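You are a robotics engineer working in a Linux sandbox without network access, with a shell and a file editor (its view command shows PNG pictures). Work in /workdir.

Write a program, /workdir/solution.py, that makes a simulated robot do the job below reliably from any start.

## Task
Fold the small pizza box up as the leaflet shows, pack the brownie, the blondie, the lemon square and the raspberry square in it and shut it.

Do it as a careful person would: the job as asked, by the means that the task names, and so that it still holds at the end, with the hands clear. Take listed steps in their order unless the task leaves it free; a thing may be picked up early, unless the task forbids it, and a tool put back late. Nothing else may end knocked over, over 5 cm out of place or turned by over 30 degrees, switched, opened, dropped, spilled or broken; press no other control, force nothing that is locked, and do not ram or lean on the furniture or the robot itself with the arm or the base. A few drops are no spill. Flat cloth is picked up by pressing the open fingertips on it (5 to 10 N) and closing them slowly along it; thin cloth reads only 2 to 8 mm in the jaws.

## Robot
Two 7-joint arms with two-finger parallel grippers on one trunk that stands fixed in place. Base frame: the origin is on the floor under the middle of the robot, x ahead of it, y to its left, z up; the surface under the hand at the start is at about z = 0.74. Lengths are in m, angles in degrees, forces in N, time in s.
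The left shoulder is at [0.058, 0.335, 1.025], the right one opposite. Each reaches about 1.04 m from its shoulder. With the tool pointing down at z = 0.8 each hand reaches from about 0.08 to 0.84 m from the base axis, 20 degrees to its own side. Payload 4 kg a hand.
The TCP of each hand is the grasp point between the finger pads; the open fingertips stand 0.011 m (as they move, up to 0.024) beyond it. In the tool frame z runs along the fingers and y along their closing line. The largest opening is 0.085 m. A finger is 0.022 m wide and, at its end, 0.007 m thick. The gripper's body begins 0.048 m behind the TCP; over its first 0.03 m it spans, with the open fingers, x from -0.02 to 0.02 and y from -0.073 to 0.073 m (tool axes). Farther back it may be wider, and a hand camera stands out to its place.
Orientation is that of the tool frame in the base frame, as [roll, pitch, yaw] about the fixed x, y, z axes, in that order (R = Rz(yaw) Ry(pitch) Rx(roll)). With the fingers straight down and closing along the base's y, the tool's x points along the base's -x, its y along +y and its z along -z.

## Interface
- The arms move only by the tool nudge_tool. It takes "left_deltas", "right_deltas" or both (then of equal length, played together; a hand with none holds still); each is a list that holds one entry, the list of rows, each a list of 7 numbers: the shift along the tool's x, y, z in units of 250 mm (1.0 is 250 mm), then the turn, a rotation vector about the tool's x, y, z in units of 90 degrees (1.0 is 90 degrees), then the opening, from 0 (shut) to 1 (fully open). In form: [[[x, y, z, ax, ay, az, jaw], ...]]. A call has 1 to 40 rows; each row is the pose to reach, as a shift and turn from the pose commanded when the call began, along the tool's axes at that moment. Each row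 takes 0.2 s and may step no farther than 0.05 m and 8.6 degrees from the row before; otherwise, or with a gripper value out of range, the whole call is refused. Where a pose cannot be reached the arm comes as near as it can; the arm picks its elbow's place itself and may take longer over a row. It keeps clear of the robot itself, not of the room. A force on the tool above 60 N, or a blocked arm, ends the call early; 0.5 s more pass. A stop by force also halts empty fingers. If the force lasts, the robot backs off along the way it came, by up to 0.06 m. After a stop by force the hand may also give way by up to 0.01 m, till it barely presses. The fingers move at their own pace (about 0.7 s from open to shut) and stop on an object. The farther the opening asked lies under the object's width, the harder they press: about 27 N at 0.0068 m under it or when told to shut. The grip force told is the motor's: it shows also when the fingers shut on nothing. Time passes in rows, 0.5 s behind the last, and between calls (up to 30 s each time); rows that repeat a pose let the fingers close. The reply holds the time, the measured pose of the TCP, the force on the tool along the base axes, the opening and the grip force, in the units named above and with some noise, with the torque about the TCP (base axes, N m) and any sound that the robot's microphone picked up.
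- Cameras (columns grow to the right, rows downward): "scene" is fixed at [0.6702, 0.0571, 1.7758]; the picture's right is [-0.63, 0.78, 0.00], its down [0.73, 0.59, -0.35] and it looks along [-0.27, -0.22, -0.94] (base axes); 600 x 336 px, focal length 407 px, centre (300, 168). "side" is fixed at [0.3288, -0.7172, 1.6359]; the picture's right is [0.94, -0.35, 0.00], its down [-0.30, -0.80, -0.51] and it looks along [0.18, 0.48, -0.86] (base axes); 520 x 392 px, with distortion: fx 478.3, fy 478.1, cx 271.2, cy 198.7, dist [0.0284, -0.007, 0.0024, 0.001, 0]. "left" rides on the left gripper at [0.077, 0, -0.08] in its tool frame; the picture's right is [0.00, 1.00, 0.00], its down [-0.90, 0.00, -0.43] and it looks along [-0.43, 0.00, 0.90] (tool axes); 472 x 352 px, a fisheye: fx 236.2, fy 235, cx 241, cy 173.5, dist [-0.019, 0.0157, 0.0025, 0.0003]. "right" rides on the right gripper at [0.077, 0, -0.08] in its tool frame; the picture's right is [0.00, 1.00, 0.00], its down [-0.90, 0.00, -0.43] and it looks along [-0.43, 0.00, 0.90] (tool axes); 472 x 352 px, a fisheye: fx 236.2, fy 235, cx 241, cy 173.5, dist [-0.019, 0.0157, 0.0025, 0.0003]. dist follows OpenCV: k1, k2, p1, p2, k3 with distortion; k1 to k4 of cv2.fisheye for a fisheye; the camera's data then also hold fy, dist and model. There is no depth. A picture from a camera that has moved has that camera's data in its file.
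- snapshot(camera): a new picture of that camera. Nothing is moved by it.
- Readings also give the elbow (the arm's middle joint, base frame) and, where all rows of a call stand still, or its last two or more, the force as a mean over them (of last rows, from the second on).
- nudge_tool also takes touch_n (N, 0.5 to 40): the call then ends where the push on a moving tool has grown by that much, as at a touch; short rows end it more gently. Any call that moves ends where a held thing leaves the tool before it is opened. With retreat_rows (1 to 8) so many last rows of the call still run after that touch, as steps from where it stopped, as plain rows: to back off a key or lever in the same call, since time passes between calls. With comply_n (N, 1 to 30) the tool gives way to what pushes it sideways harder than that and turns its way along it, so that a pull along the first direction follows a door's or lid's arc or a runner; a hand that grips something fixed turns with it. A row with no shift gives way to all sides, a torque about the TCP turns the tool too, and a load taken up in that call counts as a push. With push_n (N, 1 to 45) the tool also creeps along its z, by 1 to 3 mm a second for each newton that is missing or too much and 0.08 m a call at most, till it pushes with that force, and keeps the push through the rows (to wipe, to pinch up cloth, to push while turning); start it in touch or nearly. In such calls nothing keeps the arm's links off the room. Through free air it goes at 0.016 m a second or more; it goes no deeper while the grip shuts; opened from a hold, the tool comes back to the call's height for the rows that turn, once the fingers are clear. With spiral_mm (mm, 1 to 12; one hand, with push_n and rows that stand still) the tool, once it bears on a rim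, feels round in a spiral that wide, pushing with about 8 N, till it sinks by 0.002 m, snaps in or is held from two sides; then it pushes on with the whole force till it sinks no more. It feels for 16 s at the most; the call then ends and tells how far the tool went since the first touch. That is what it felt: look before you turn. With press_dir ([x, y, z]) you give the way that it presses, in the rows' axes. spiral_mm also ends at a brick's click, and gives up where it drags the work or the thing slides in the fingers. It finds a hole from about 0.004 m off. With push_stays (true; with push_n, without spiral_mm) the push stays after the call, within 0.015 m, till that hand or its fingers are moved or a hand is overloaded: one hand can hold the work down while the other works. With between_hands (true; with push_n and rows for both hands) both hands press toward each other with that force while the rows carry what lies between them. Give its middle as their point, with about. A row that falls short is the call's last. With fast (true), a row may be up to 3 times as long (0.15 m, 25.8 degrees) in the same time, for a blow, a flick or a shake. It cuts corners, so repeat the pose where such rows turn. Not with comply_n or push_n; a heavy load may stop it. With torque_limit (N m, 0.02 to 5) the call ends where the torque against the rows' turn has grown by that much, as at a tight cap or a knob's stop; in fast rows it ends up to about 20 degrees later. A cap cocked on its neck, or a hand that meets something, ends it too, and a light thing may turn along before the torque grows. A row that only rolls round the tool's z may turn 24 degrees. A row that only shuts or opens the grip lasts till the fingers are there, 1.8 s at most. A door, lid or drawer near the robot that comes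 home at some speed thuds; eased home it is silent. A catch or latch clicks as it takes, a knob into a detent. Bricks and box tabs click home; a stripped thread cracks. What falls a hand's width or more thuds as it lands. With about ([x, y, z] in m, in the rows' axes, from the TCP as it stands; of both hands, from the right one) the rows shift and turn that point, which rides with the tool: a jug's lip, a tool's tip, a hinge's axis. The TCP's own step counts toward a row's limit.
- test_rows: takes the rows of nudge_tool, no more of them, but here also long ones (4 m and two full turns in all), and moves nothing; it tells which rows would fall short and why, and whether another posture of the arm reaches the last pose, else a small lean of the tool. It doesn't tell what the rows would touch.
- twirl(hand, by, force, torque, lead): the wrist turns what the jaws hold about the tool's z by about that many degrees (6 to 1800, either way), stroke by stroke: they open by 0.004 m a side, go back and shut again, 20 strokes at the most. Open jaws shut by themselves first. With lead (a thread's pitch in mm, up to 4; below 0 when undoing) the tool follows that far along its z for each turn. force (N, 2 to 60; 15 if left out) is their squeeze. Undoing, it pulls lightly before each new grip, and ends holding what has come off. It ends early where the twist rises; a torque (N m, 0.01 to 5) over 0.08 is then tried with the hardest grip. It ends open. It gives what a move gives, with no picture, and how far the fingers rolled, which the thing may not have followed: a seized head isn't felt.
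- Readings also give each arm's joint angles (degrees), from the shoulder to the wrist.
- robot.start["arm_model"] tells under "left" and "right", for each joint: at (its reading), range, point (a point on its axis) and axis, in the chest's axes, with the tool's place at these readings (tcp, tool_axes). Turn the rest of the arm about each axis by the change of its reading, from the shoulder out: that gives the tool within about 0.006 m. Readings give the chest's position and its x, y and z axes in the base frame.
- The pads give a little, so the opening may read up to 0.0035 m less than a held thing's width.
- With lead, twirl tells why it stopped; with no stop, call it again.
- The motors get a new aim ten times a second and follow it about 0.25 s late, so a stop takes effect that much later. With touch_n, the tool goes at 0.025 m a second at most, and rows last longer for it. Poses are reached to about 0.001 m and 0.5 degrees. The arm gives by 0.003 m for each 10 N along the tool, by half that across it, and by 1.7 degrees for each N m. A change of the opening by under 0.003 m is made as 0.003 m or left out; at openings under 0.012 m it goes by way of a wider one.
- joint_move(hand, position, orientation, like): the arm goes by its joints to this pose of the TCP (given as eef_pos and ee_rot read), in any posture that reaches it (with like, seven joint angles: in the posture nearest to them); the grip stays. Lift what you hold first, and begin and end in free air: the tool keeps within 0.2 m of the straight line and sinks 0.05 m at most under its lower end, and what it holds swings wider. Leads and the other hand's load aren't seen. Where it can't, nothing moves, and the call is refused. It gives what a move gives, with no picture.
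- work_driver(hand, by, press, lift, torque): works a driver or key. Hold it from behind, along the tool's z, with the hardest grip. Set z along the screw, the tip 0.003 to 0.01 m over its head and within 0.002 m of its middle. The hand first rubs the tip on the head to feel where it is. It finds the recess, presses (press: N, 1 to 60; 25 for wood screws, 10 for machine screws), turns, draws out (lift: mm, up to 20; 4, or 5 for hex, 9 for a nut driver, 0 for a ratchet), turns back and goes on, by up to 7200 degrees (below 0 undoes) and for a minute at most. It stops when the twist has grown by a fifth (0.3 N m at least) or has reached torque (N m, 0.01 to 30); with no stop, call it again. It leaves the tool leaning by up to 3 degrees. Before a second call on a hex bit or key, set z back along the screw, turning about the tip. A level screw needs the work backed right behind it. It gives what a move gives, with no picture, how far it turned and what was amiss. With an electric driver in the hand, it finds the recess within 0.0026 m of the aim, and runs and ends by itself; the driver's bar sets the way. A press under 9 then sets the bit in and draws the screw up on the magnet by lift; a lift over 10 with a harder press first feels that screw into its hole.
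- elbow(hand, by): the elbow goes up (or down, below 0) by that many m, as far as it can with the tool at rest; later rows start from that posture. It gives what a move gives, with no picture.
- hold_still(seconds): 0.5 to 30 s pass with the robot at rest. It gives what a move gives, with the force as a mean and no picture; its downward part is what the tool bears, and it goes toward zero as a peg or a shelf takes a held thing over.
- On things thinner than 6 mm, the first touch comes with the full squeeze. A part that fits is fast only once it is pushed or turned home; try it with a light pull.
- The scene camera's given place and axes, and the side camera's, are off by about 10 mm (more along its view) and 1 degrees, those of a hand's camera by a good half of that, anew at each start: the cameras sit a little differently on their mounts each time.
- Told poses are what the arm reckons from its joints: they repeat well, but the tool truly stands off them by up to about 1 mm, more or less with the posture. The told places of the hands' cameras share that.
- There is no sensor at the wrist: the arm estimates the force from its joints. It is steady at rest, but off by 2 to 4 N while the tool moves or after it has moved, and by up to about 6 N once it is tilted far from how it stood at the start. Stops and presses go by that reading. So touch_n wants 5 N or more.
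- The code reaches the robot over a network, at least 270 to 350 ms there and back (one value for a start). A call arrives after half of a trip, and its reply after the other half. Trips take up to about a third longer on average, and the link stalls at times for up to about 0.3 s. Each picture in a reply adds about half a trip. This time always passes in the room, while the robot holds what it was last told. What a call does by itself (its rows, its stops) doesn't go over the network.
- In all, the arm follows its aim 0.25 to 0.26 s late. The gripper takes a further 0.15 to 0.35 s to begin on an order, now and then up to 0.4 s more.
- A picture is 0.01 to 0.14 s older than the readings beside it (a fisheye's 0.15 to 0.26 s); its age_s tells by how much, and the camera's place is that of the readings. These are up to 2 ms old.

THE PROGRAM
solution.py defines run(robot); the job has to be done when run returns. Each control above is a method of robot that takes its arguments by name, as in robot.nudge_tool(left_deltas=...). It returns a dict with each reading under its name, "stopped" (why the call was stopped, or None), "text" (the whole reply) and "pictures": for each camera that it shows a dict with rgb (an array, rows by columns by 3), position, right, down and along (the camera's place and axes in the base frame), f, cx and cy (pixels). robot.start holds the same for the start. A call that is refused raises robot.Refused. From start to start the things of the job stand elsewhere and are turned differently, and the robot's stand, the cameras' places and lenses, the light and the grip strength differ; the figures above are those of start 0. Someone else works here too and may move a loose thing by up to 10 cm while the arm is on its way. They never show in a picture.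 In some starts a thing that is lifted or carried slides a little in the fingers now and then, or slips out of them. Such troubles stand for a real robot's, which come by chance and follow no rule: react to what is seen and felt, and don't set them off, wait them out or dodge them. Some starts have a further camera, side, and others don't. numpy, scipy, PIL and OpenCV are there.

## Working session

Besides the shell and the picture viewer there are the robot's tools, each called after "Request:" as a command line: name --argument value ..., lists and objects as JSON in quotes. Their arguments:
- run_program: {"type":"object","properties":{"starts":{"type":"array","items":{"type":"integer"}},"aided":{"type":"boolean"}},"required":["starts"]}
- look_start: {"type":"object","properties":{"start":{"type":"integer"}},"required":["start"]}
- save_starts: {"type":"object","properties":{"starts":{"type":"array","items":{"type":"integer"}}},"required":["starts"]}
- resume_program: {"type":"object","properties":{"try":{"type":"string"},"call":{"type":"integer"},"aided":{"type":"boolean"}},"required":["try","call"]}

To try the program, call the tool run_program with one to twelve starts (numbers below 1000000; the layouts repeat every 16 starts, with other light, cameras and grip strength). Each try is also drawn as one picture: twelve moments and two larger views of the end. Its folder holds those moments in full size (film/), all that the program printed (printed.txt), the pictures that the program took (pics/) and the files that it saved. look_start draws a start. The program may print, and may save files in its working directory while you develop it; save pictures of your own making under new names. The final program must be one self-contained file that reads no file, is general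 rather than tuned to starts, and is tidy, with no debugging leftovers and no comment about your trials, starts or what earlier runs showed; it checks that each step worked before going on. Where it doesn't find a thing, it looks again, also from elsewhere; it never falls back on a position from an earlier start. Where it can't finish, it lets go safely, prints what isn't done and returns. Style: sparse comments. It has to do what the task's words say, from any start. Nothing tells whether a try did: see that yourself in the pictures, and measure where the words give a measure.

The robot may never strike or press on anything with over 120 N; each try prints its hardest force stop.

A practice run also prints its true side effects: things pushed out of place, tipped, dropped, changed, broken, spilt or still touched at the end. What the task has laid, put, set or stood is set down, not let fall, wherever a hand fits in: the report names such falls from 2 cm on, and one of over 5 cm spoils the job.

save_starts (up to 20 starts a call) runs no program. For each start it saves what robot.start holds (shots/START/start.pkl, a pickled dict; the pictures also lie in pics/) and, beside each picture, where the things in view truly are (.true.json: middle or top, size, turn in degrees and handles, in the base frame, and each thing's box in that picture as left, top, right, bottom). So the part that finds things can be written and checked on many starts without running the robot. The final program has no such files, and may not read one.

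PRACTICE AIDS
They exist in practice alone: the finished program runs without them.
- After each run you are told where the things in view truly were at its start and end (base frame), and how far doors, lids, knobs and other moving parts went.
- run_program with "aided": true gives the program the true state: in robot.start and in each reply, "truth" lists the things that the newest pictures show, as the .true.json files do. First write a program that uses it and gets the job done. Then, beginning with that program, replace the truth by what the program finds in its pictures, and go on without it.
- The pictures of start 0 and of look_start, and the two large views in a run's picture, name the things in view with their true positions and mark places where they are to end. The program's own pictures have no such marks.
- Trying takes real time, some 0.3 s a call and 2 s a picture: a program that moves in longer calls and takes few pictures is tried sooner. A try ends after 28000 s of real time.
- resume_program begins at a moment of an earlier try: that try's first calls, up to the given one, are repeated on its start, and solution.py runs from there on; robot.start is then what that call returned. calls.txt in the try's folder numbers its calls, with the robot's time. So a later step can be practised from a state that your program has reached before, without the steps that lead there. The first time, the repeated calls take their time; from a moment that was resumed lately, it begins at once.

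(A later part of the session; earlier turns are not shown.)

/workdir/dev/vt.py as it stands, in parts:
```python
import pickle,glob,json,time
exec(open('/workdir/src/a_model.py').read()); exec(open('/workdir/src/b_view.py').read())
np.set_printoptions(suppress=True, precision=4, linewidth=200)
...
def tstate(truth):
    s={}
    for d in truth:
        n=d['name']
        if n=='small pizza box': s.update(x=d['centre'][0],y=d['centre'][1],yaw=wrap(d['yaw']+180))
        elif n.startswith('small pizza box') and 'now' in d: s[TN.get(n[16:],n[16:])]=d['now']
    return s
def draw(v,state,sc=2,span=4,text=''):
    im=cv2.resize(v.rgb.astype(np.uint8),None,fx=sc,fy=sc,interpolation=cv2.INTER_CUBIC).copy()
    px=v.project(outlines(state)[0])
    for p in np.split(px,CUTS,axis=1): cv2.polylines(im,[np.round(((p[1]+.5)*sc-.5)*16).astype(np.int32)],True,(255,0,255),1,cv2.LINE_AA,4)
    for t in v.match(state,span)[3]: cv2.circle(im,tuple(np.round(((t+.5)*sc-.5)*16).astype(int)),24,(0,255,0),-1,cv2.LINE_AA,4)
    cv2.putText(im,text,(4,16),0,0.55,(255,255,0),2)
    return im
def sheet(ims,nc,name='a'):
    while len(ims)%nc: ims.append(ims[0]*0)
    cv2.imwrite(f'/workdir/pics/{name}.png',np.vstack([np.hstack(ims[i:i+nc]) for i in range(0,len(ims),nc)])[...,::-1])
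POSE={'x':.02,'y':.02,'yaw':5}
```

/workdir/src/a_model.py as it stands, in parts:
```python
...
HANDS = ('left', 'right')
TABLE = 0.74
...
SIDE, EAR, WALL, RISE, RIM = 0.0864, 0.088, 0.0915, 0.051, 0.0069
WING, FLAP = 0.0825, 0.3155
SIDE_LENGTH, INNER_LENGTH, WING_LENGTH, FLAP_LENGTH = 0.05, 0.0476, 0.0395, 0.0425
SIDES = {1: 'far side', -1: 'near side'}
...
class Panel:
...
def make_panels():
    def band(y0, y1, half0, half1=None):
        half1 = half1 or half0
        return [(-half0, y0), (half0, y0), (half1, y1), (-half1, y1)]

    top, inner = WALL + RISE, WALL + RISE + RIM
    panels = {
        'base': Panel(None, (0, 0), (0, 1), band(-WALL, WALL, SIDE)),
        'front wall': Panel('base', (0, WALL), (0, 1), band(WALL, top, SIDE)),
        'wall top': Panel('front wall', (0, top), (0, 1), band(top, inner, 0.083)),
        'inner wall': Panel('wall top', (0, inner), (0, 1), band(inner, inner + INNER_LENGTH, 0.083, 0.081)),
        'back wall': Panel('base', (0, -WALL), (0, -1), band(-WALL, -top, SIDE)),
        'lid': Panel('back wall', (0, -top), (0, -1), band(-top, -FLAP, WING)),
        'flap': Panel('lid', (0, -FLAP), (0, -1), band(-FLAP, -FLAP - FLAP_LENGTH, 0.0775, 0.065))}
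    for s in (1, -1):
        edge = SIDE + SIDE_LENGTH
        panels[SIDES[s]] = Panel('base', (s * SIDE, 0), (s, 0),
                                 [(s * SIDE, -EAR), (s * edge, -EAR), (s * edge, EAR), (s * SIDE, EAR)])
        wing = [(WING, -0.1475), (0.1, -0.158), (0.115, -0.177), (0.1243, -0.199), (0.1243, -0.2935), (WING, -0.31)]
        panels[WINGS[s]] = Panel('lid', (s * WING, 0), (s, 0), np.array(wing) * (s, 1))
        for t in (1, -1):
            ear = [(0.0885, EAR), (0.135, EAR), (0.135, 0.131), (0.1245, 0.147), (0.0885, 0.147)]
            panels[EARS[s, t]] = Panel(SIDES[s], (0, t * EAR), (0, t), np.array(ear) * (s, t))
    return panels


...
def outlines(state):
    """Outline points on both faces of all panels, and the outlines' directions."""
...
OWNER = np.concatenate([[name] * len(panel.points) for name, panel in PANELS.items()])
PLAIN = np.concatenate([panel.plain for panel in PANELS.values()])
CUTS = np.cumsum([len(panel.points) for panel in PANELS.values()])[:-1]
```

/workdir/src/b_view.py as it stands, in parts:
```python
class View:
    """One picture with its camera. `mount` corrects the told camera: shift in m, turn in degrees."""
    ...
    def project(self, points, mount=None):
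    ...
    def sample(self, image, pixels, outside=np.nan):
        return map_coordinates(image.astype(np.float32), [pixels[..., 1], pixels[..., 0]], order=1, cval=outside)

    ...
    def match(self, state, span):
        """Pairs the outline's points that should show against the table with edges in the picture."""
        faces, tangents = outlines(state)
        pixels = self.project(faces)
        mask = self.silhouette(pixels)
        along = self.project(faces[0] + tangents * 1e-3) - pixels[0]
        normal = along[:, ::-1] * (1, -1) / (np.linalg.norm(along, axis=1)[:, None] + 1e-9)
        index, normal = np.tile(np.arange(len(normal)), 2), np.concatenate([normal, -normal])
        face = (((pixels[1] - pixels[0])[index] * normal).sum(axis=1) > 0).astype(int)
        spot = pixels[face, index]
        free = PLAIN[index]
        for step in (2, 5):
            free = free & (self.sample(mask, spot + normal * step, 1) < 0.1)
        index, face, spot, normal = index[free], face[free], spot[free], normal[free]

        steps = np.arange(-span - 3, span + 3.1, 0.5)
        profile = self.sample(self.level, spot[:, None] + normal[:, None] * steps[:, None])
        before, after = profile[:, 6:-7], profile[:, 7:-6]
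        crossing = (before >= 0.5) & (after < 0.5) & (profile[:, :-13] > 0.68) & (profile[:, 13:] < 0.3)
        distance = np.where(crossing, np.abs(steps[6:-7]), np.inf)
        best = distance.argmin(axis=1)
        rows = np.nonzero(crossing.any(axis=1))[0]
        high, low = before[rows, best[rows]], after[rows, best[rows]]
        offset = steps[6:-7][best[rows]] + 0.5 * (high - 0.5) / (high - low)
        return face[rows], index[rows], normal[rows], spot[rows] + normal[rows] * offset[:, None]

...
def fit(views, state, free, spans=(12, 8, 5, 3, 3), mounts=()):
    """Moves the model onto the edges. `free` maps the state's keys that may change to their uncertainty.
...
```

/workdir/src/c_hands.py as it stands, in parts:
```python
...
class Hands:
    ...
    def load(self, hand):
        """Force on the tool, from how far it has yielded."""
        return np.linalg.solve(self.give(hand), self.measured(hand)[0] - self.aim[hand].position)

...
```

Request:
run_program --starts '[2,8,10,13]' --aided true

```text
start 2: the program ran to its end; ended at 66 s after 22 calls; force stops 0; side effects: none; picture: runs/034_start2/film.png
truly, at the start (base frame, m): small pizza box middle [0.411, -0.265, 0.741], turned 166.0 degrees; brownie middle [0.405, 0.258, 0.762], turned -119.0 degrees; small pizza box inside top [0.41, -0.267, 0.743], turned 166.0 degrees; blondie middle [0.36, 0.186, 0.762], turned -126.0 degrees; lemon square middle [0.49, 0.205, 0.762], turned -124.0 degrees; raspberry square middle [0.445, 0.132, 0.762], turned -117.0 degrees; small pizza box left side middle [0.52, -0.292, 0.741], turned to 0.0 degrees (shut 90.0, open 0.0); cooling board middle [0.425, 0.195, 0.745], turned -122.0 degrees; pizza box leaflet middle [0.69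, -0.175, 0.873], turned -108.0 degrees; small pizza box left front ear middle [0.548, -0.178, 0.741], turned to -0.0 degrees (shut 90.0, open 0.0); small pizza box left back ear middle [0.491, -0.406, 0.741], turned to 0.0 degrees (shut 90.0, open 0.0); small pizza box front wall middle [0.439, -0.151, 0.741], turned to -0.0 degrees (shut 90.0, open 0.0); small pizza box back wall middle [0.382, -0.379, 0.741], turned to -0.0 degrees (shut 90.0, open 0.0); small pizza box wall top middle [0.447, -0.123, 0.741], turned to -0.0 degrees (shut 90.0, open 0.0); small pizza box inner wall middle [0.453, -0.096, 0.741], turned to 0.0 degrees (shut 90.0, open 0.0); small pizza box right side middle [0.302, -0.238, 0.741], turned to 0.0 degrees (shut 90.0, open 0.0)
truly, at the end (base frame, m): small pizza box middle [0.411, -0.265, 0.741], turned 166.0 degrees; brownie middle [0.405, 0.258, 0.762], turned -119.0 degrees; small pizza box inside top [0.41, -0.267, 0.743], turned 166.0 degrees; blondie middle [0.36, 0.186, 0.762], turned -126.0 degrees; lemon square middle [0.49, 0.205, 0.762], turned -124.0 degrees; raspberry square middle [0.445, 0.132, 0.762], turned -117.0 degrees; cooling board middle [0.425, 0.195, 0.745], turned -122.0 degrees; small pizza box lid middle [0.355, -0.487, 0.741], turned to 0.0 degrees (shut 90.0, open 0.0); small pizza box back wall middle [0.382, -0.379, 0.741], turned to -0.0 degrees (shut 90.0, open 0.0); small pizza box left lid wing middle [0.453, -0.516, 0.741], turned to 0.0 degrees (shut 90.0, open 0.0); small pizza box left back ear middle [0.491, -0.406, 0.741], turned to 0.0 degrees (shut 90.0, open 0.0); small pizza box right lid wing middle [0.255, -0.466, 0.741], turned to 0.0 degrees (shut 90.0, open 0.0); small pizza box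 lid flap middle [0.328, -0.591, 0.741], turned to 0.0 degrees (shut 90.0, open 0.0); small pizza box right back ear middle [0.274, -0.351, 0.741], turned to 0.0 degrees (shut 90.0, open 0.0); small pizza box left side middle [0.52, -0.292, 0.741], turned to 0.0 degrees (shut 90.0, open 0.0); small pizza box inner wall middle [0.453, -0.096, 0.741], turned to 0.0 degrees (shut 90.0, open 0.0)
truly, parts that move: small pizza box left side turns from 90 (shut) to 0 (open) degrees: 0 at the start, 0 to 0 on the way, 0 at the end; small pizza box left front ear turns from 90 (shut) to 0 (open) degrees: -0 at the start, -0 to -0 on the way, -0 at the end; small pizza box left back ear turns from 90 (shut) to 0 (open) degrees: 0 at the start, 0 to 0 on the way, 0 at the end; small pizza box front wall turns from 90 (shut) to 0 (open) degrees: -0 at the start, -0 to -0 on the way, -0 at the end; small pizza box back wall turns from 90 (shut) to 0 (open) degrees: -0 at the start, -0 to -0 on the way, -0 at the end; small pizza box wall top turns from 90 (shut) to 0 (open) degrees: -0 at the start, -0 to -0 on the way, -0 at the end; small pizza box inner wall turns from 90 (shut) to 0 (open) degrees: 0 at the start, 0 to 0 on the way, 0 at the end; small pizza box right side turns from 90 (shut) to 0 (open) degrees: 0 at the start, 0 to 0 on the way, 0 at the end

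start 8: the program ran to its end; ended at 67 s after 22 calls; force stops 0; side effects: none; picture: runs/034_start8/film.png
truly, at the start (base frame, m): small pizza box middle [0.535, -0.174, 0.741], turned 141.0 degrees; brownie middle [0.445, 0.229, 0.762], turned -19.0 degrees; small pizza box inside top [0.534, -0.176, 0.743], turned 141.0 degrees; blondie middle [0.524, 0.196, 0.762], turned -26.0 degrees; lemon square middle [0.483, 0.322, 0.762], turned -24.0 degrees; raspberry square middle [0.562, 0.289, 0.762], turned -17.0 degrees; small pizza box right side middle [0.447, -0.104, 0.741], turned to 0.0 degrees (shut 90.0, open 0.0); small pizza box back wall middle [0.462, -0.266, 0.741], turned to -0.0 degrees (shut 90.0, open 0.0); small pizza box front wall middle [0.608, -0.083, 0.741], turned to -0.0 degrees (shut 90.0, open 0.0); small pizza box left side middle [0.622, -0.244, 0.741], turned to 0.0 degrees (shut 90.0, open 0.0); small pizza box right back ear middle [0.374, -0.196, 0.741], turned to 0.0 degrees (shut 90.0, open 0.0); small pizza box wall top middle [0.626, -0.06, 0.741], turned to -0.0 degrees (shut 90.0, open 0.0); small pizza box right front ear middle [0.521, -0.013, 0.741], turned to -0.0 degrees (shut 90.0, open 0.0); small pizza box left back ear middle [0.55, -0.335, 0.741], turned to 0.0 degrees (shut 90.0, open 0.0); small pizza box left front ear middle [0.696, -0.152, 0.741], turned to -0.0 degrees (shut 90.0, open 0.0); small pizza box inner wall middle [0.644, -0.038, 0.741], turned to 0.0 degrees (shut 90.0, open 0.0)
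truly, at the end (base frame, m): small pizza box middle [0.535, -0.174, 0.741], turned 141.0 degrees; brownie middle [0.473, 0.239, 0.762], turned -20.0 degrees; small pizza box inside top [0.534, -0.176, 0.743], turned 141.0 degrees; blondie middle [0.524, 0.196, 0.762], turned -26.0 degrees; lemon square middle [0.483, 0.322, 0.762], turned -24.0 degrees; raspberry square middle [0.562, 0.289, 0.762], turned -17.0 degrees; cooling board middle [0.504, 0.259, 0.745], turned -22.0 degrees; small pizza box right front ear middle [0.521, -0.013, 0.741], turned to -0.0 degrees (shut 90.0, open 0.0); small pizza box left lid wing middle [0.469, -0.42, 0.741], turned to 0.0 degrees (shut 90.0, open 0.0); small pizza box lid flap middle [0.325, -0.437, 0.741], turned to 0.0 degrees (shut 90.0, open 0.0); small pizza box lid middle [0.392, -0.353, 0.741], turned to 0.0 degrees (shut 90.0, open 0.0); small pizza box inner wall middle [0.644, -0.038, 0.741], turned to 0.0 degrees (shut 90.0, open 0.0); small pizza box right side middle [0.447, -0.104, 0.741], turned to 0.0 degrees (shut 90.0, open 0.0); small pizza box right lid wing middle [0.31, -0.293, 0.741], turned to 0.0 degrees (shut 90.0, open 0.0); small pizza box wall top middle [0.626, -0.06, 0.741], turned to -0.0 degrees (shut 90.0, open 0.0); small pizza box left back ear middle [0.55, -0.335, 0.741], turned to 0.0 degrees (shut 90.0, open 0.0)
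truly, parts that move: small pizza box right side turns from 90 (shut) to 0 (open) degrees: 0 at the start, 0 to 0 on the way, 0 at the end; small pizza box back wall turns from 90 (shut) to 0 (open) degrees: -0 at the start, -0 to -0 on the way, -0 at the end; small pizza box front wall turns from 90 (shut) to 0 (open) degrees: -0 at the start, -0 to -0 on the way, -0 at the end; small pizza box left side turns from 90 (shut) to 0 (open) degrees: 0 at the start, 0 to 0 on the way, 0 at the end; small pizza box right back ear turns from 90 (shut) to 0 (open) degrees: 0 at the start, 0 to 0 on the way, 0 at the end; small pizza box wall top turns from 90 (shut) to 0 (open) degrees: -0 at the start, -0 to -0 on the way, -0 at the end; small pizza box right front ear turns from 90 (shut) to 0 (open) degrees: -0 at the start, -0 to -0 on the way, -0 at the end; small pizza box left back ear turns from 90 (shut) to 0 (open) degrees: 0 at the start, 0 to 0 on the way, 0 at the end

start 10: the program ran to its end; ended at 66 s after 22 calls; force stops 0; side effects: none; picture: runs/034_start10/film.png
truly, at the start (base frame, m): small pizza box middle [0.549, -0.142, 0.741], turned -167.0 degrees; brownie middle [0.616, 0.126, 0.762], turned 15.0 degrees; small pizza box inside top [0.549, -0.144, 0.743], turned -167.0 degrees; blondie middle [0.7, 0.144, 0.762], turned 8.0 degrees; lemon square middle [0.594, 0.223, 0.762], turned 10.0 degrees; raspberry square middle [0.678, 0.242, 0.762], turned 17.0 degrees; cooling board middle [0.647, 0.184, 0.745], turned 12.0 degrees; small pizza box right side middle [0.44, -0.167, 0.741], turned to 0.0 degrees (shut 90.0, open 0.0); small pizza box right front ear middle [0.414, -0.053, 0.741], turned to -0.0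 degrees (shut 90.0, open 0.0); small pizza box inner wall middle [0.51, 0.028, 0.741], turned to 0.0 degrees (shut 90.0, open 0.0); small pizza box front wall middle [0.523, -0.028, 0.741], turned to -0.0 degrees (shut 90.0, open 0.0); small pizza box right back ear middle [0.466, -0.281, 0.741], turned to 0.0 degrees (shut 90.0, open 0.0); small pizza box wall top middle [0.516, 0.0, 0.741], turned to -0.0 degrees (shut 90.0, open 0.0); small pizza box back wall middle [0.575, -0.257, 0.741], turned to -0.0 degrees (shut 90.0, open 0.0); small pizza box left front ear middle [0.632, -0.003, 0.741], turned to -0.0 degrees (shut 90.0, open 0.0); small pizza box left side middle [0.658, -0.117, 0.741], turned to 0.0 degrees (shut 90.0, open 0.0)
truly, at the end (base frame, m): small pizza box middle [0.549, -0.142, 0.741], turned -167.0 degrees; brownie middle [0.616, 0.126, 0.762], turned 15.0 degrees; small pizza box inside top [0.549, -0.144, 0.743], turned -167.0 degrees; blondie middle [0.7, 0.144, 0.762], turned 8.0 degrees; lemon square middle [0.594, 0.223, 0.762], turned 10.0 degrees; raspberry square middle [0.678, 0.242, 0.762], turned 17.0 degrees; cooling board middle [0.647, 0.184, 0.745], turned 12.0 degrees; small pizza box left front ear middle [0.632, -0.003, 0.741], turned to -0.0 degrees (shut 90.0, open 0.0); small pizza box inner wall middle [0.51, 0.028, 0.741], turned to 0.0 degrees (shut 90.0, open 0.0); small pizza box wall top middle [0.516, 0.0, 0.741], turned to -0.0 degrees (shut 90.0, open 0.0); small pizza box front wall middle [0.523, -0.028, 0.741], turned to -0.0 degrees (shut 90.0, open 0.0); small pizza box left side middle [0.658, -0.117, 0.741], turned to 0.0 degrees (shut 90.0, open 0.0); small pizza box right front ear middle [0.414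, -0.053, 0.741], turned to -0.0 degrees (shut 90.0, open 0.0); small pizza box right lid wing middle [0.502, -0.392, 0.741], turned to 0.0 degrees (shut 90.0, open 0.0); small pizza box right back ear middle [0.466, -0.281, 0.741], turned to 0.0 degrees (shut 90.0, open 0.0); small pizza box right side middle [0.44, -0.167, 0.741], turned to 0.0 degrees (shut 90.0, open 0.0)
truly, parts that move: small pizza box right side turns from 90 (shut) to 0 (open) degrees: 0 at the start, 0 to 0 on the way, 0 at the end; small pizza box right front ear turns from 90 (shut) to 0 (open) degrees: -0 at the start, -0 to -0 on the way, -0 at the end; small pizza box inner wall turns from 90 (shut) to 0 (open) degrees: 0 at the start, 0 to 0 on the way, 0 at the end; small pizza box front wall turns from 90 (shut) to 0 (open) degrees: -0 at the start, -0 to -0 on the way, -0 at the end; small pizza box right back ear turns from 90 (shut) to 0 (open) degrees: 0 at the start, 0 to 0 on the way, 0 at the end; small pizza box wall top turns from 90 (shut) to 0 (open) degrees: -0 at the start, -0 to -0 on the way, -0 at the end; small pizza box back wall turns from 90 (shut) to 0 (open) degrees: -0 at the start, -0 to -0 on the way, -0 at the end; small pizza box left front ear turns from 90 (shut) to 0 (open) degrees: -0 at the start, -0 to -0 on the way, -0 at the end

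start 13: the program ran to its end; ended at 59 s after 22 calls; force stops 0; side effects: none; picture: runs/034_start13/film.png
truly, at the start (base frame, m): small pizza box middle [0.499, -0.22, 0.741], turned -147.0 degrees; brownie middle [0.573, 0.24, 0.762], turned 101.0 degrees; small pizza box inside top [0.5, -0.221, 0.743], turned -147.0 degrees; blondie middle [0.562, 0.325, 0.762], turned 94.0 degrees; lemon square middle [0.474, 0.226, 0.762], turned 96.0 degrees; raspberry square middle [0.463, 0.311, 0.762], turned 103.0 degrees; small pizza box left front ear middle [0.529, -0.06, 0.741], turned to -0.0 degrees (shut 90.0, open 0.0); small pizza box left side middle [0.593, -0.158, 0.741], turned to 0.0 degrees (shut 90.0, open 0.0); small pizza box front wall middle [0.435, -0.121, 0.741], turned to -0.0 degrees (shut 90.0, open 0.0); small pizza box wall top middle [0.419, -0.097, 0.741], turned to -0.0 degrees (shut 90.0, open 0.0); small pizza box inner wall middle [0.403, -0.073, 0.741], turned to 0.0 degrees (shut 90.0, open 0.0); small pizza box left back ear middle [0.656, -0.256, 0.741], turned to 0.0 degrees (shut 90.0, open 0.0); small pizza box right front ear middle [0.341, -0.182, 0.741], turned to -0.0 degrees (shut 90.0, open 0.0); small pizza box back wall middle [0.563, -0.318, 0.741], turned to -0.0 degrees (shut 90.0, open 0.0); small pizza box right side middle [0.405, -0.281, 0.741], turned to 0.0 degrees (shut 90.0, open 0.0); cooling board middle [0.518, 0.275, 0.745], turned 98.0 degrees
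truly, at the end (base frame, m): small pizza box middle [0.499, -0.22, 0.741], turned -147.0 degrees; brownie middle [0.573, 0.24, 0.762], turned 101.0 degrees; small pizza box inside top [0.5, -0.221, 0.743], turned -147.0 degrees; blondie middle [0.562, 0.325, 0.762], turned 94.0 degrees; lemon square middle [0.474, 0.226, 0.762], turned 96.0 degrees; raspberry square middle [0.463, 0.311, 0.762], turned 103.0 degrees; cooling board middle [0.518, 0.275, 0.745], turned 98.0 degrees; small pizza box right back ear middle [0.468, -0.378, 0.741], turned to 0.0 degrees (shut 90.0, open 0.0); small pizza box left front ear middle [0.529, -0.06, 0.741], turned to -0.0 degrees (shut 90.0, open 0.0); small pizza box right lid wing middle [0.54, -0.47, 0.741], turned to 0.0 degrees (shut 90.0, open 0.0); small pizza box right side middle [0.405, -0.281, 0.741], turned to 0.0 degrees (shut 90.0, open 0.0); small pizza box back wall middle [0.563, -0.318, 0.741], turned to -0.0 degrees (shut 90.0, open 0.0); small pizza box inner wall middle [0.403, -0.073, 0.741], turned to 0.0 degrees (shut 90.0, open 0.0); small pizza box lid middle [0.624, -0.412, 0.741], turned to 0.0 degrees (shut 90.0, open 0.0); small pizza box wall top middle [0.419, -0.097, 0.741], turned to -0.0 degrees (shut 90.0, open 0.0); small pizza box front wall middle [0.435, -0.121, 0.741], turned to -0.0 degrees (shut 90.0, open 0.0)
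truly, parts that move: small pizza box left front ear turns from 90 (shut) to 0 (open) degrees: -0 at the start, -0 to -0 on the way, -0 at the end; small pizza box left side turns from 90 (shut) to 0 (open) degrees: 0 at the start, 0 to 0 on the way, 0 at the end; small pizza box front wall turns from 90 (shut) to 0 (open) degrees: -0 at the start, -0 to -0 on the way, -0 at the end; small pizza box wall top turns from 90 (shut) to 0 (open) degrees: -0 at the start, -0 to -0 on the way, -0 at the end; small pizza box inner wall turns from 90 (shut) to 0 (open) degrees: 0 at the start, 0 to 0 on the way, 0 at the end; small pizza box left back ear turns from 90 (shut) to 0 (open) degrees: 0 at the start, 0 to 0 on the way, 0 at the end; small pizza box right front ear turns from 90 (shut) to 0 (open) degrees: -0 at the start, -0 to -0 on the way, -0 at the end; small pizza box back wall turns from 90 (shut) to 0 (open) degrees: -0 at the start, -0 to -0 on the way, -0 at the end
```

```bash
cd /workdir; cat runs/034*/log.txt; cat >> src/b_view.py <<'E'
CELL = 0.005
GRID = np.stack(np.meshgrid(np.arange(0.05, 1.0, CELL), np.arange(-1.0, 0.7, CELL), indexing='ij'), axis=-1)


def cells(points):
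    """Column and row of table points in a map."""
    return ((points[..., :2] - GRID[0, 0]) / CELL)[..., ::-1]


def seen_as(views, kind):
    """Map of how many views show table, or card, at each place."""
    points = np.dstack([GRID, np.full(GRID.shape[:2], TABLE)])
    return sum(view.sample(getattr(view, kind), view.project(points), 0) for view in views)


def footprint(state):
    mask = np.zeros(GRID.shape[:2], np.uint8)
    for panel in np.split(np.round(cells(outlines(state)[0][0]) * 16).astype(np.int32), CUTS):
        cv2.fillPoly(mask, [panel], 1, shift=4)
    return mask


def search(views, state):
    """The place anywhere on the table where the model, as it is folded, best covers card."""
    card, table = seen_as(views, 'card'), seen_as(views, 'table')
    evidence = ((card - table) / np.maximum(card + table, 1)).astype(np.float32)
    size, middle = 80, GRID[95, 170]
    evidence = np.pad(evidence, size)
    found = []
    for yaw in range(-180, 180, 4):
        inside = footprint({**state, 'x': middle[0], 'y': middle[1], 'yaw': yaw})
        around = cv2.dilate(inside, np.ones((9, 9), np.uint8)) - inside
        template = (inside - 2.0 * around)[95 - size:96 + size, 170 - size:171 + size].astype(np.float32)
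        _, score, _, (column, row) = cv2.minMaxLoc(cv2.matchTemplate(evidence, template, cv2.TM_CCORR))
        found.append((score, yaw, *GRID[row, column]))
    _, yaw, x, y = max(found)
    return {**state, 'x': x, 'y': y, 'yaw': yaw}


E
cat > t.py <<'E'
exec(open('dev/vt.py').read())
ims=[];maps=[]
for s in (2,8,10,13):
    P=pickle.load(open(f'runs/034_start{s}/pics.pkl','rb'))
    M={h:np.zeros(6) for h in HANDS}
    V=[View(p,p['cam'],M[p['cam']]) for p in P]
    T={}
    for p in P: T.update(tstate(p['truth']))
    t=time.time(); st=search(V[2:3],{}); t1=time.time()-t
    print(s,'true',T['x'],T['y'],T['yaw'],'search',np.array([st[k] for k in POSE]),round(t1,2))
    U=V[2:7]
    st,u,q=fit(U,st,POSE,spans=(20,14,10,6,4,3,3),mounts=HANDS); print('   ',np.array([st[k] for k in POSE]),np.array(list(u.values())),round(q,2),M,round(time.time()-t,2))
    for v in V[:8]:
        s2,u2,q2=fit([v],st,POSE); print('      ',v.name,v.picture['tag'],np.round([(s2[k]-st[k])*(1000 if k!='yaw' else 1) for k in POSE],2),round(q2,2),np.round([v.cold,v.warm],2))
    if s==8: ims=[draw(v,st,1,text=v.name+v.picture['tag']) for v in V[2:10]]
    tb=seen_as(V[:8],'table'); m=np.dstack([footprint(st)*255,np.clip(tb*60,0,255),(tb>.5)*255]).astype(np.uint8)[::-1,::-1]
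    maps.append(cv2.resize(m,(472,264),interpolation=cv2.INTER_AREA))
cv2.imwrite('pics/a.png',np.vstack([np.hstack(ims[:4]),np.hstack(ims[4:]),np.hstack(maps)])[...,::-1])
E
python3 t.py
```

```text
(31.3, [-12.6, 5.1, -22.9, 91.6, 2.0, 83.5, -100.3], [-8.1, 5.0, -18.0, 91.6, 1.7, 83.7, -99.8])
65.8
(23.1, [-10.9, 5.1, -21.0, 91.7, 1.8, 83.6, -100.2], [-13.3, 5.4, -23.9, 91.4, 2.3, 83.8, -100.8])
57.9
(31.1, [-12.1, 5.2, -22.2, 91.5, 1.8, 83.7, -100.2], [-16.6, 5.6, -27.7, 91.4, 2.8, 83.7, -101.1])
65.7
(31.3, [-17.4, 5.8, -28.5, 91.2, 2.8, 83.8, -101.1], [-9.7, 5.2, -19.8, 91.5, 1.8, 83.8, -100.1])
66.1
2 true 0.411 -0.265 -14.0 search [  0.41   -0.255 -16.   ] 0.15
    [  0.4095  -0.2661 -14.3478] [0.0003 0.0004 0.1812] 0.94 {'left': array([ 0.0038,  0.001 ,  0.0117,  0.0315, -0.2998,  0.0063]), 'right': array([ 0.001 , -0.0035,  0.0122, -0.5242,  0.095 ,  0.0071])} 0.27
       right home [-0.05 -0.54 -0.08] 0.99 [-0.37  0.43]
       left home [-1.72  3.66  0.03] 1.0 [-0.32  0.44]
       right hi-90 [ 0.18 -0.16 -0.12] 0.98 [-0.32  0.41]
       right lo0 [-0.07 -0.29  0.02] 0.9 [-0.37  0.49]
       right hi90 [-0.16 -0.19  0.08] 1.0 [-0.39  0.42]
       left hi90 [0.07 0.7  0.02] 0.96 [-0.33  0.43]
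       left lo0 [-0.17 -0.05  0.01] 0.92 [-0.31  0.5 ]
       left hi-90 [0. 0. 0.] 0.0 [-0.32  0.61]
8 true 0.535 -0.174 -39.0 search [  0.54  -0.17 -40.  ] 0.15
    [  0.5348  -0.1742 -38.3705] [0.0005 0.0006 0.2226] 0.97 {'left': array([-0.0032,  0.0002,  0.0067, -0.0052,  0.2322, -0.0313]), 'right': array([-0.0003,  0.0005,  0.0032, -0.2611, -0.4777,  0.0942])} 0.27
       right home [-1.11 -0.66  0.06] 1.0 [-0.25  0.64]
       left home [1.19 1.43 0.16] 0.96 [-0.25  0.61]
       right hi-90 [-0.2  -0.28  0.04] 1.0 [-0.25  0.64]
       right lo0 [0.29 0.34 0.03] 0.94 [-0.25  0.64]
       right hi90 [-0.29 -0.84 -0.08] 1.0 [-0.25  0.59]
       left hi90 [0.26 0.46 0.  ] 0.97 [-0.25  0.6 ]
       left lo0 [-0.3  -0.29 -0.03] 1.0 [-0.25  0.6 ]
       left hi-90 [4.77 1.69 0.99] 0.48 [-0.26  0.71]
10 true 0.549 -0.142 13.0 search [ 0.545 -0.14  12.   ] 0.15
    [ 0.547  -0.1417 12.8716] [0.0005 0.0004 0.191 ] 0.98 {'left': array([0.004 , 0.0076, 0.0089, 0.702 , 1.0745, 0.227 ]), 'right': array([ 0.0014,  0.0017, -0.0011, -0.2597,  0.3575, -0.1495])} 0.25
       right home [-0.27 -0.53  0.06] 1.0 [-0.3  0.5]
       left home [-1.82  1.11 -0.17] 0.97 [-0.31  0.51]
       right hi-90 [-0.03  0.04  0.05] 1.0 [-0.3  0.5]
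       right lo0 [ 0.08 -0.18  0.01] 1.0 [-0.34  0.52]
       right hi90 [-0.18 -0.3   0.01] 1.0 [-0.35  0.49]
       left hi90 [ 0.08  0.32 -0.19] 0.97 [-0.32  0.51]
       left lo0 [-0.2   0.53  0.07] 0.94 [-0.27  0.53]
       left hi-90 [-1.99  3.32 -0.3 ] 0.89 [-0.31  0.76]
13 true 0.499 -0.22 33.0 search [ 0.495 -0.215 32.   ] 0.15
    [ 0.4965 -0.2183 33.0378] [0.0004 0.0004 0.2421] 0.95 {'left': array([ 0.0007, -0.0084,  0.0037, -0.0092, -0.2832, -0.4932]), 'right': array([ 0.0004,  0.0011,  0.0115, -0.2741,  0.1552,  0.2578])} 0.27
       right home [ 0.4  -1.06  0.02] 1.0 [-0.41  0.42]
       left home [-0.52  3.6  -0.04] 0.99 [-0.35  0.53]
       right hi-90 [ 0.41 -0.33  0.03] 1.0 [-0.42  0.42]
       right lo0 [ 0.97 -1.42 -0.01] 0.97 [-0.43  0.42]
       right hi90 [ 0.23 -0.55  0.  ] 1.0 [-0.44  0.4 ]
       left hi90 [-0.31  1.03 -0.12] 0.95 [-0.35  0.48]
       left lo0 [-0.54  0.54 -0.  ] 1.0 [-0.34  0.52]
       left hi-90 [0. 0. 0.] 0.0 [-0.35  0.71]
```

View /workdir/pics/a.png

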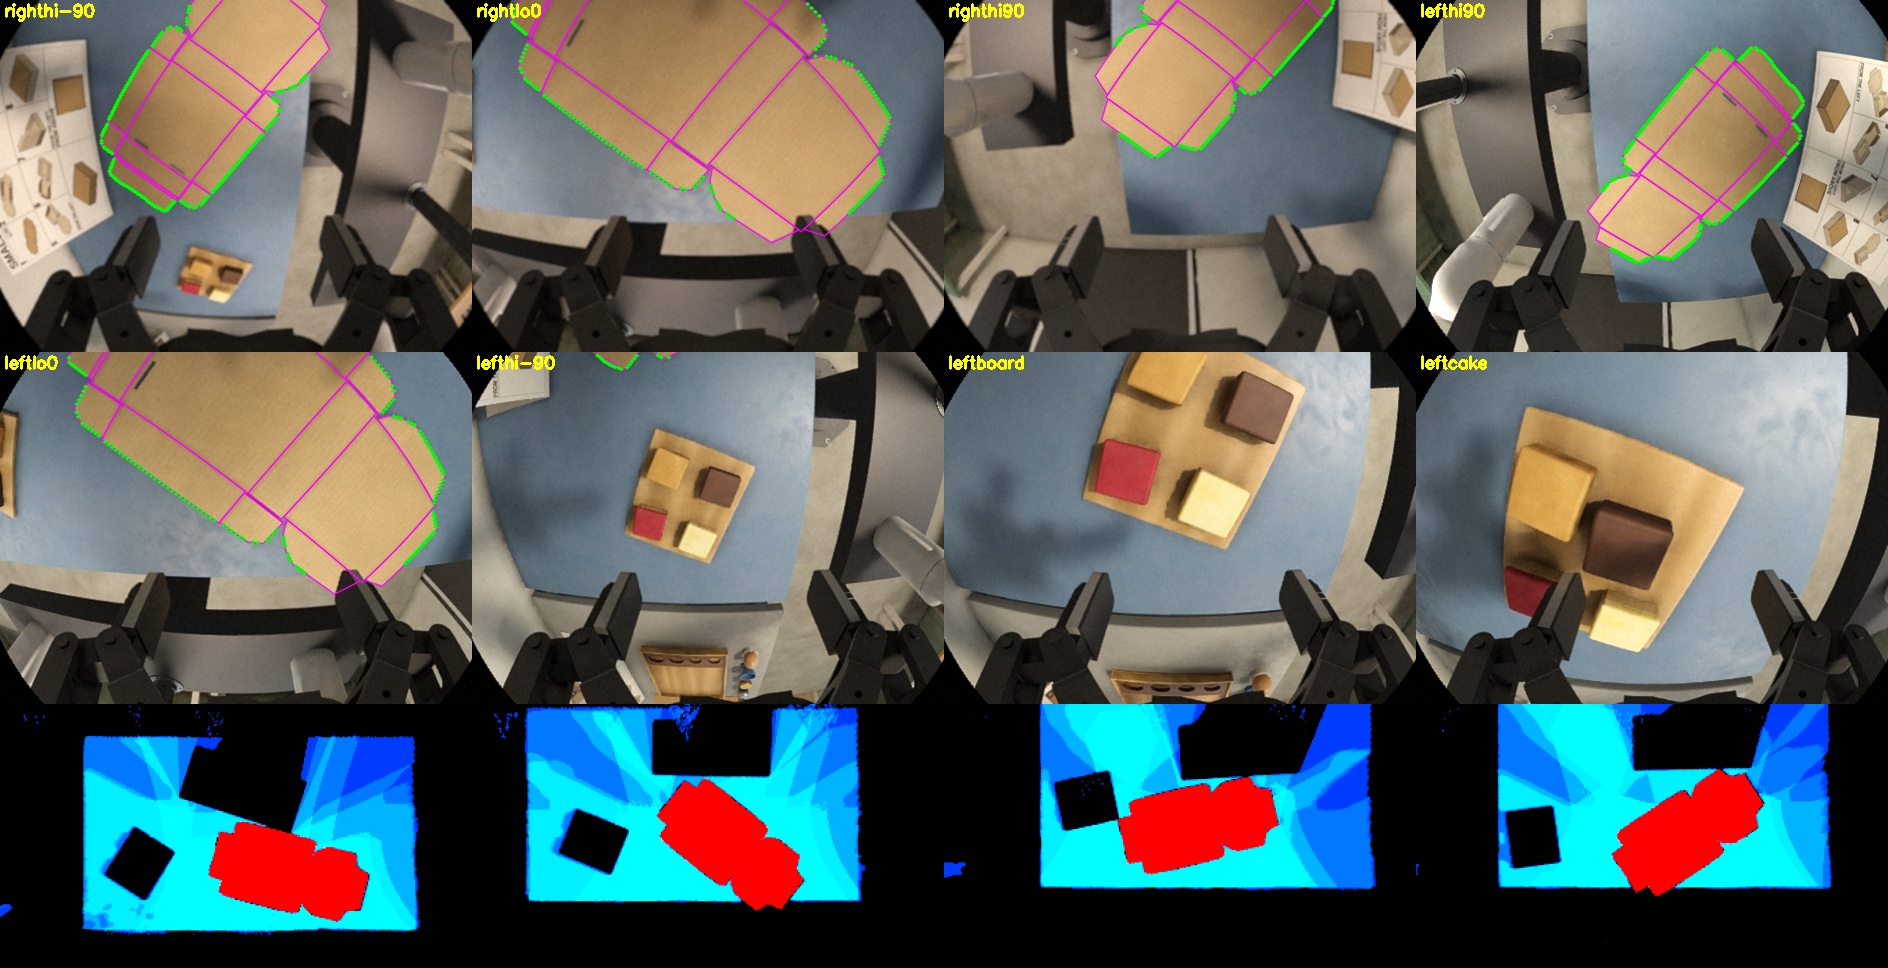

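```bash
cd /workdir; cat > t.py <<'E'
exec(open('dev/vt.py').read())
from scipy.optimize import least_squares
D=[]
for s in (2,8,10,13):
    P=pickle.load(open(f'runs/034_start{s}/pics.pkl','rb'))
    M={h:np.zeros(6) for h in HANDS}
    V=[View(p,p['cam'],M[p['cam']]) for p in P][:7]
    T={}
    for p in P: T.update(tstate(p['truth']))
    st,u,q=fit(V,search(V[2:3],{}),POSE,spans=(20,14,10,6,4,3,3),mounts=HANDS)
    D.append((V,st,M,T,[v.match(st,4) for v in V]))
# edge ids
eid=np.cumsum(~PLAIN)-1
flat,tang=outlines(dict(x=0,y=0,yaw=0))
key=[ (OWNER[i].replace('far ','').replace('near ','').replace('front ear','ear').replace('back ear','ear'), *np.round(np.abs(flat[0][eid==eid[i]][1:].mean(0)[:2] if (eid==eid[i]).sum()>1 else flat[0][i][:2]),3)) for i in range(len(eid))]
used={}
for V,st,M,T,ms in D:
    for m in ms:
        for i in m[1]: used[key[i]]=used.get(key[i],0)+1
K=[k for k in used if used[k]>25]; kid=np.array([K.index(k) if k in K else len(K) for k in key])
def res(x,mode):
    out=[]; off=np.r_[x[64:],0]
    for n,(V,st,M,T,ms) in enumerate(D):
        y=x[n*16:n*16+16]; s=dict(x=st['x']+y[0]/1e3,y=st['y']+y[1]/1e3,yaw=st['yaw']+y[2]); F,tg=outlines(s)
        mm={'left':y[3:9]*[1e-3,1e-3,1e-3,1,1,1],'right':y[9:15]*[1e-3,1e-3,1e-3,1,1,1]}
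        for v,(f,i,nrm,t) in zip(V,ms):
            p=F[f,i]; n3=np.cross(tg[i],Z); a=v.project(p,mm[v.name]); sg=np.sign(((v.project(p+n3*1e-3,mm[v.name])-a)*nrm).sum(1))
            out.append(((v.project(p+n3*(sg*off[kid[i]]*1e-3)[:,None],mm[v.name])-t)*nrm).sum(1)+y[15])
        out.append(y[3:15]/np.tile([5,5,7,.6,.6,.6],2)*1.5)
    out.append(x[64:]*.5)
    return np.concatenate(out)
x0=np.zeros(64+len(K))
for n,d in enumerate(D): x0[n*16+3:n*16+15]=np.r_[d[2]['left'],d[2]['right']]*np.tile([1e3,1e3,1e3,1,1,1],2)
r=least_squares(res,x0,args=(0,),loss='cauchy',f_scale=.7)
print('rms',np.median(np.abs(r.fun))*1.48)
for n,(V,st,M,T,ms) in enumerate(D):
    y=r.x[n*16:n*16+16]; print(np.round([st['x']*1e3+y[0]-T['x']*1e3,st['y']*1e3+y[1]-T['y']*1e3,st['yaw']+y[2]-T['yaw']],1),y[3:15].round(1),'dil',y[15].round(2))
for k,o in zip(K,r.x[64:]): print(k[0],np.array(k[1:]),used[k],o.round(2))
E
python3 t.py
```

```text
rms 0.17962359865140812
[-1.5 -2.  -0.2] [ 4.5  1.5  9.   0.1 -0.2  0.2  2.2 -3.5  9.5 -0.4  0.2  0.2] dil 0.37
[ 0.1 -1.   0.3] [-5.2  0.4  5.3 -0.   0.1 -0.4  0.7  0.9  0.8 -0.2 -0.2 -0.2] dil 0.25
[-1.2  0.5 -0.1] [ 3.3  8.4  6.8  0.6  1.   0.3  1.7  0.6 -4.  -0.   0.4 -0.1] dil 0.32
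[-1.1  1.2  0.1] [  1.6 -10.1   0.5   0.2  -0.2  -0.5  -1.5   1.1   8.4  -0.1  -0.    0.3] dil 0.36
wing [0.108 0.167] 127 0.37
wing [0.12  0.188] 146 0.73
ear [0.135 0.109] 493 0.46
ear [0.13  0.139] 163 -0.12
ear [0.106 0.147] 326 0.3
side [0.136 0.   ] 1139 1.0
inner wall [0.082 0.173] 249 0.18
inner wall [0.    0.197] 516 1.63
wing [0.124 0.246] 541 0.63
flap [0.071 0.337] 206 0.39
flap [0.    0.358] 351 0.82
wing [0.103 0.302] 203 -0.5
```

```bash
cd /workdir; cat > t2.py <<'E'
import json,glob,numpy as np
from scipy.optimize import least_squares
np.set_printoptions(suppress=True,precision=4,linewidth=200)
S=[]
for s in range(16):
    th={}
    for f in glob.glob(f'shots/{s}/pics/*.true.json'):
        for t in json.load(open(f))['things']: th[t['name']]=t
    S.append(th)
names=sorted({n for th in S for n,t in th.items() if 'pivot' in t})
def res(x):
    out=[]
    for s,th in enumerate(S):
        b=th['small pizza box']; a=np.radians(b['yaw']+180+x[3*s+2]); R=np.array([[np.cos(a),-np.sin(a)],[np.sin(a),np.cos(a)]]); c=np.array(b['centre'][:2])+x[3*s:3*s+2]/1e3
        out+=list(x[3*s:3*s+3])
        for k,n in enumerate(names):
            if n in th:
                for j,f in enumerate(('centre','pivot')): out+=list((R.T@(np.array(th[n][f][:2])-c))*1e3-x[48+4*k+2*j:48+4*k+2*j+2])
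    return out
r=least_squares(res,np.zeros(48+4*len(names)))
for k,n in enumerate(names): print(n[16:].ljust(18),r.x[48+4*k:52+4*k].round(1))
E
python3 t2.py
```

```text
back wall          [   0.1 -117.5    0.1  -91.7]
front wall         [ -0.3 117.3  -0.3  91.5]
inner wall         [ -0.4 174.6  -0.4 149.4]
left back ear      [ 112.  -116.7  112.8  -88. ]
left front ear     [111.7 117.6 112.6  88.2]
left lid wing      [ 102.2 -232.5   82.3 -229.1]
left side          [112.2   0.1  86.3   0.1]
lid                [   0.3 -229.3    0.1 -142.6]
right back ear     [-111.8 -117.  -112.5  -88.5]
right front ear    [-112.2  117.3 -113.1   87.9]
right side         [-112.3   -0.3  -86.6   -0.2]
wall top           [ -0.3 146.2  -0.2 142.5]
```

```bash
cd /workdir; python3 - <<'E'
s=open('src/a_model.py').read()
s=s.replace("0.05, 0.0476, 0.0395, 0.0425","0.051, 0.048, 0.0424, 0.0433")
s=s.replace("wing = [(WING, -0.1475), (0.1, -0.158), (0.115, -0.177), (0.1243, -0.199), (0.1243, -0.2935), (WING, -0.31)]","wing = [(WING, -0.1475), (0.1, -0.158), (0.1156, -0.1767), (0.1249, -0.199), (0.1249, -0.2928), (WING, -0.3095)]")
s=s.replace("ear = [(0.0885, EAR), (0.135, EAR), (0.135, 0.131), (0.1245, 0.147), (0.0885, 0.147)]","ear = [(0.0885, EAR), (0.1355, EAR), (0.1355, 0.1303), (0.1242, 0.1473), (0.0885, 0.1473)]")
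s=s.replace("0.0775, 0.065))","0.078, 0.0653))")
s=s.replace("""    panels = {
""","""    end = inner + INNER_LENGTH
    tabbed = [(0.083, inner), (0.0812, end), (0.066, end), (0.065, end + 0.0028), (0.031, end + 0.0028), (0.03, end)]
    panels = {
""")
s=s.replace("band(inner, inner + INNER_LENGTH, 0.083, 0.081)),","tabbed + [(-x, y) for x, y in tabbed[::-1]]),")
open('src/a_model.py','w').write(s)
s=open('src/b_view.py').read()
s=s.replace("(high - 0.5) / (high - low)\n","(high - 0.5) / (high - low) - BLOOM\n")
s="BLOOM = 0.33  # pixels by which bright card spreads over the darker table\n\n\n"+s
open('src/b_view.py','w').write(s)
E
cat > t.py <<'E'
exec(open('dev/vt.py').read())
ims=[]
for s in (2,8,10,13):
    P=pickle.load(open(f'runs/034_start{s}/pics.pkl','rb'))
    M={h:np.zeros(6) for h in HANDS}
    V=[View(p,p['cam'],M[p['cam']]) for p in P]
    st,u,q=fit(V[:7],search(V[2:3],{}),POSE,spans=(20,14,10,6,4,3,3),mounts=HANDS)
    print(s,np.array([st[k] for k in POSE]),round(q,2),M['left'],M['right'])
    ims+=[P[8]['rgb'],P[9]['rgb']]
    for v in V[7:10]:
        out=[]
        for d in v.picture['truth']:
            if d['name'] in ('brownie','blondie','lemon square','raspberry square'):
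                px=v.project(np.array(d['centre'])+[[a,b,.012] for a in (-.012,0,.012) for b in (-.012,0,.012)]); c=np.array([v.sample(v.rgb[...,k],px) for k in range(3)]).mean(1)
                out.append((d['name'][:3],c.round(0),np.log((c[[0,1]]+6)/(c[[1,2]]+6)).round(2)))
            if d['name']=='cooling board':
                px=v.project(np.array(d['centre'])+[[a,b,.005] for a in (-.005,0,.005) for b in (-.005,0,.005)]); c=np.array([v.sample(v.rgb[...,k],px) for k in range(3)]).mean(1)
                out.append(('brd',c.round(0),np.log((c[[0,1]]+6)/(c[[1,2]]+6)).round(2)))
        c=np.median(v.rgb[v.table],0)
        print('  ',*[f'{a}{b}{c}' for a,b,c in sorted(out,key=lambda o:o[0])],'tab',np.log((c[[0,1]]+6)/(c[[1,2]]+6)).round(2))
sheet(ims,4)
E
python3 t.py | sed 's/\. / /g; s/\.\]/]/g'
```

```text
2 [  0.4095  -0.2669 -14.209 ] 1.0 [ 0.0042  0.0014  0.0093  0.0762 -0.2597  0.1588] [ 0.0022 -0.0034  0.0095 -0.4148  0.1747  0.1678]
   blo[225 184 116][0.2  0.44] brd[193 160 106][0.19 0.39] bro[125  92  75][0.29 0.19] lem[238 224 163][0.06 0.31] ras[171  65  69][ 0.91 -0.06] tab [-0.17 -0.12]
   blo[218 178 115][0.2  0.42] brd[187 154 103][0.19 0.39] bro[121  89  71][0.29 0.21] lem[230 215 157][0.06 0.31] ras[nan nan nan][nan nan] tab [-0.16 -0.11]
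   blo[217 177 114][0.2  0.43] brd[185 152  99][0.19 0.41] bro[106  76  60][0.32 0.21] lem[227 212 152][0.07 0.32] ras[nan nan nan][nan nan] tab [-0.13 -0.1 ]
8 [  0.5352  -0.175  -38.6924] 1.0 [-0.005   0.0004  0.005   0.0001  0.0835 -0.3693] [ 0.0008  0.001   0.0005 -0.1737 -0.2209 -0.1987]
   blo[209 158  79][0.27 0.66] brd[193 152  90][0.23 0.5 ] bro[122  83  62][0.36 0.28] lem[245 229 166][0.07 0.31] ras[180  58  60][ 1.07 -0.04] tab [-0.14 -0.08]
   blo[217 166  84][0.26 0.65] brd[204 163 101][0.22 0.45] bro[142 105  83][0.29 0.22] lem[253 237 173][0.06 0.31] ras[185  61  62][ 1.05 -0.02] tab [-0.13 -0.08]
   blo[218 166  79][0.27 0.7 ] brd[75 49 34][0.39 0.32] bro[79 52 38][0.38 0.28] lem[254 240 175][0.05 0.31] ras[99 36 36][0.91 0.01] tab [-0.11 -0.07]
10 [ 0.5479 -0.1414 12.93  ] 1.0 [0.0024 0.0084 0.007  0.603  0.8689 0.2574] [ 0.0016  0.0005 -0.0041  0.0061  0.3699 -0.0847]
   blo[171 124  60][0.3  0.68] brd[137 103  62][0.27 0.48] bro[67 42 31][0.4  0.26] lem[182 161  95][0.12 0.5 ] ras[141  41  45][ 1.14 -0.09] tab [-0.17 -0.14]
   blo[157 115  56][0.3  0.66] brd[128  97  59][0.26 0.46] bro[nan nan nan][nan nan] lem[168 149  89][0.11 0.49] ras[130  41  44][ 1.06 -0.07] tab [-0.16 -0.13]
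   blo[116  82  41][0.32 0.64] brd[129  97  59][0.27 0.46] bro[60 41 31][0.35 0.23] lem[175 156  97][0.11 0.45] ras[137  45  48][ 1.04 -0.07] tab [-0.15 -0.13]
13 [ 0.4978 -0.2187 33.0731] 1.0 [ 0.0016 -0.01    0.0008  0.1812 -0.2556 -0.4743] [-0.0014  0.0009  0.0085 -0.1154 -0.0404  0.2892]
   blo[161 120  61][0.29 0.64] brd[133 102  61][0.25 0.47] bro[64 42 32][0.38 0.22] lem[181 163 101][0.1  0.45] ras[145  47  51][ 1.06 -0.09] tab [-0.18 -0.15]
   blo[163 121  61][0.28 0.64] brd[138 107  67][0.24 0.43] bro[65 42 32][0.38 0.25] lem[183 165 104][0.1  0.44] ras[147  53  57][ 0.96 -0.07] tab [-0.18 -0.15]
   blo[153 115  63][0.27 0.57] brd[131 104  70][0.22 0.37] bro[58 40 31][0.34 0.21] lem[170 153  96][0.1  0.45] ras[79 42 42][ 0.58 -0.01] tab [-0.17 -0.15]
```

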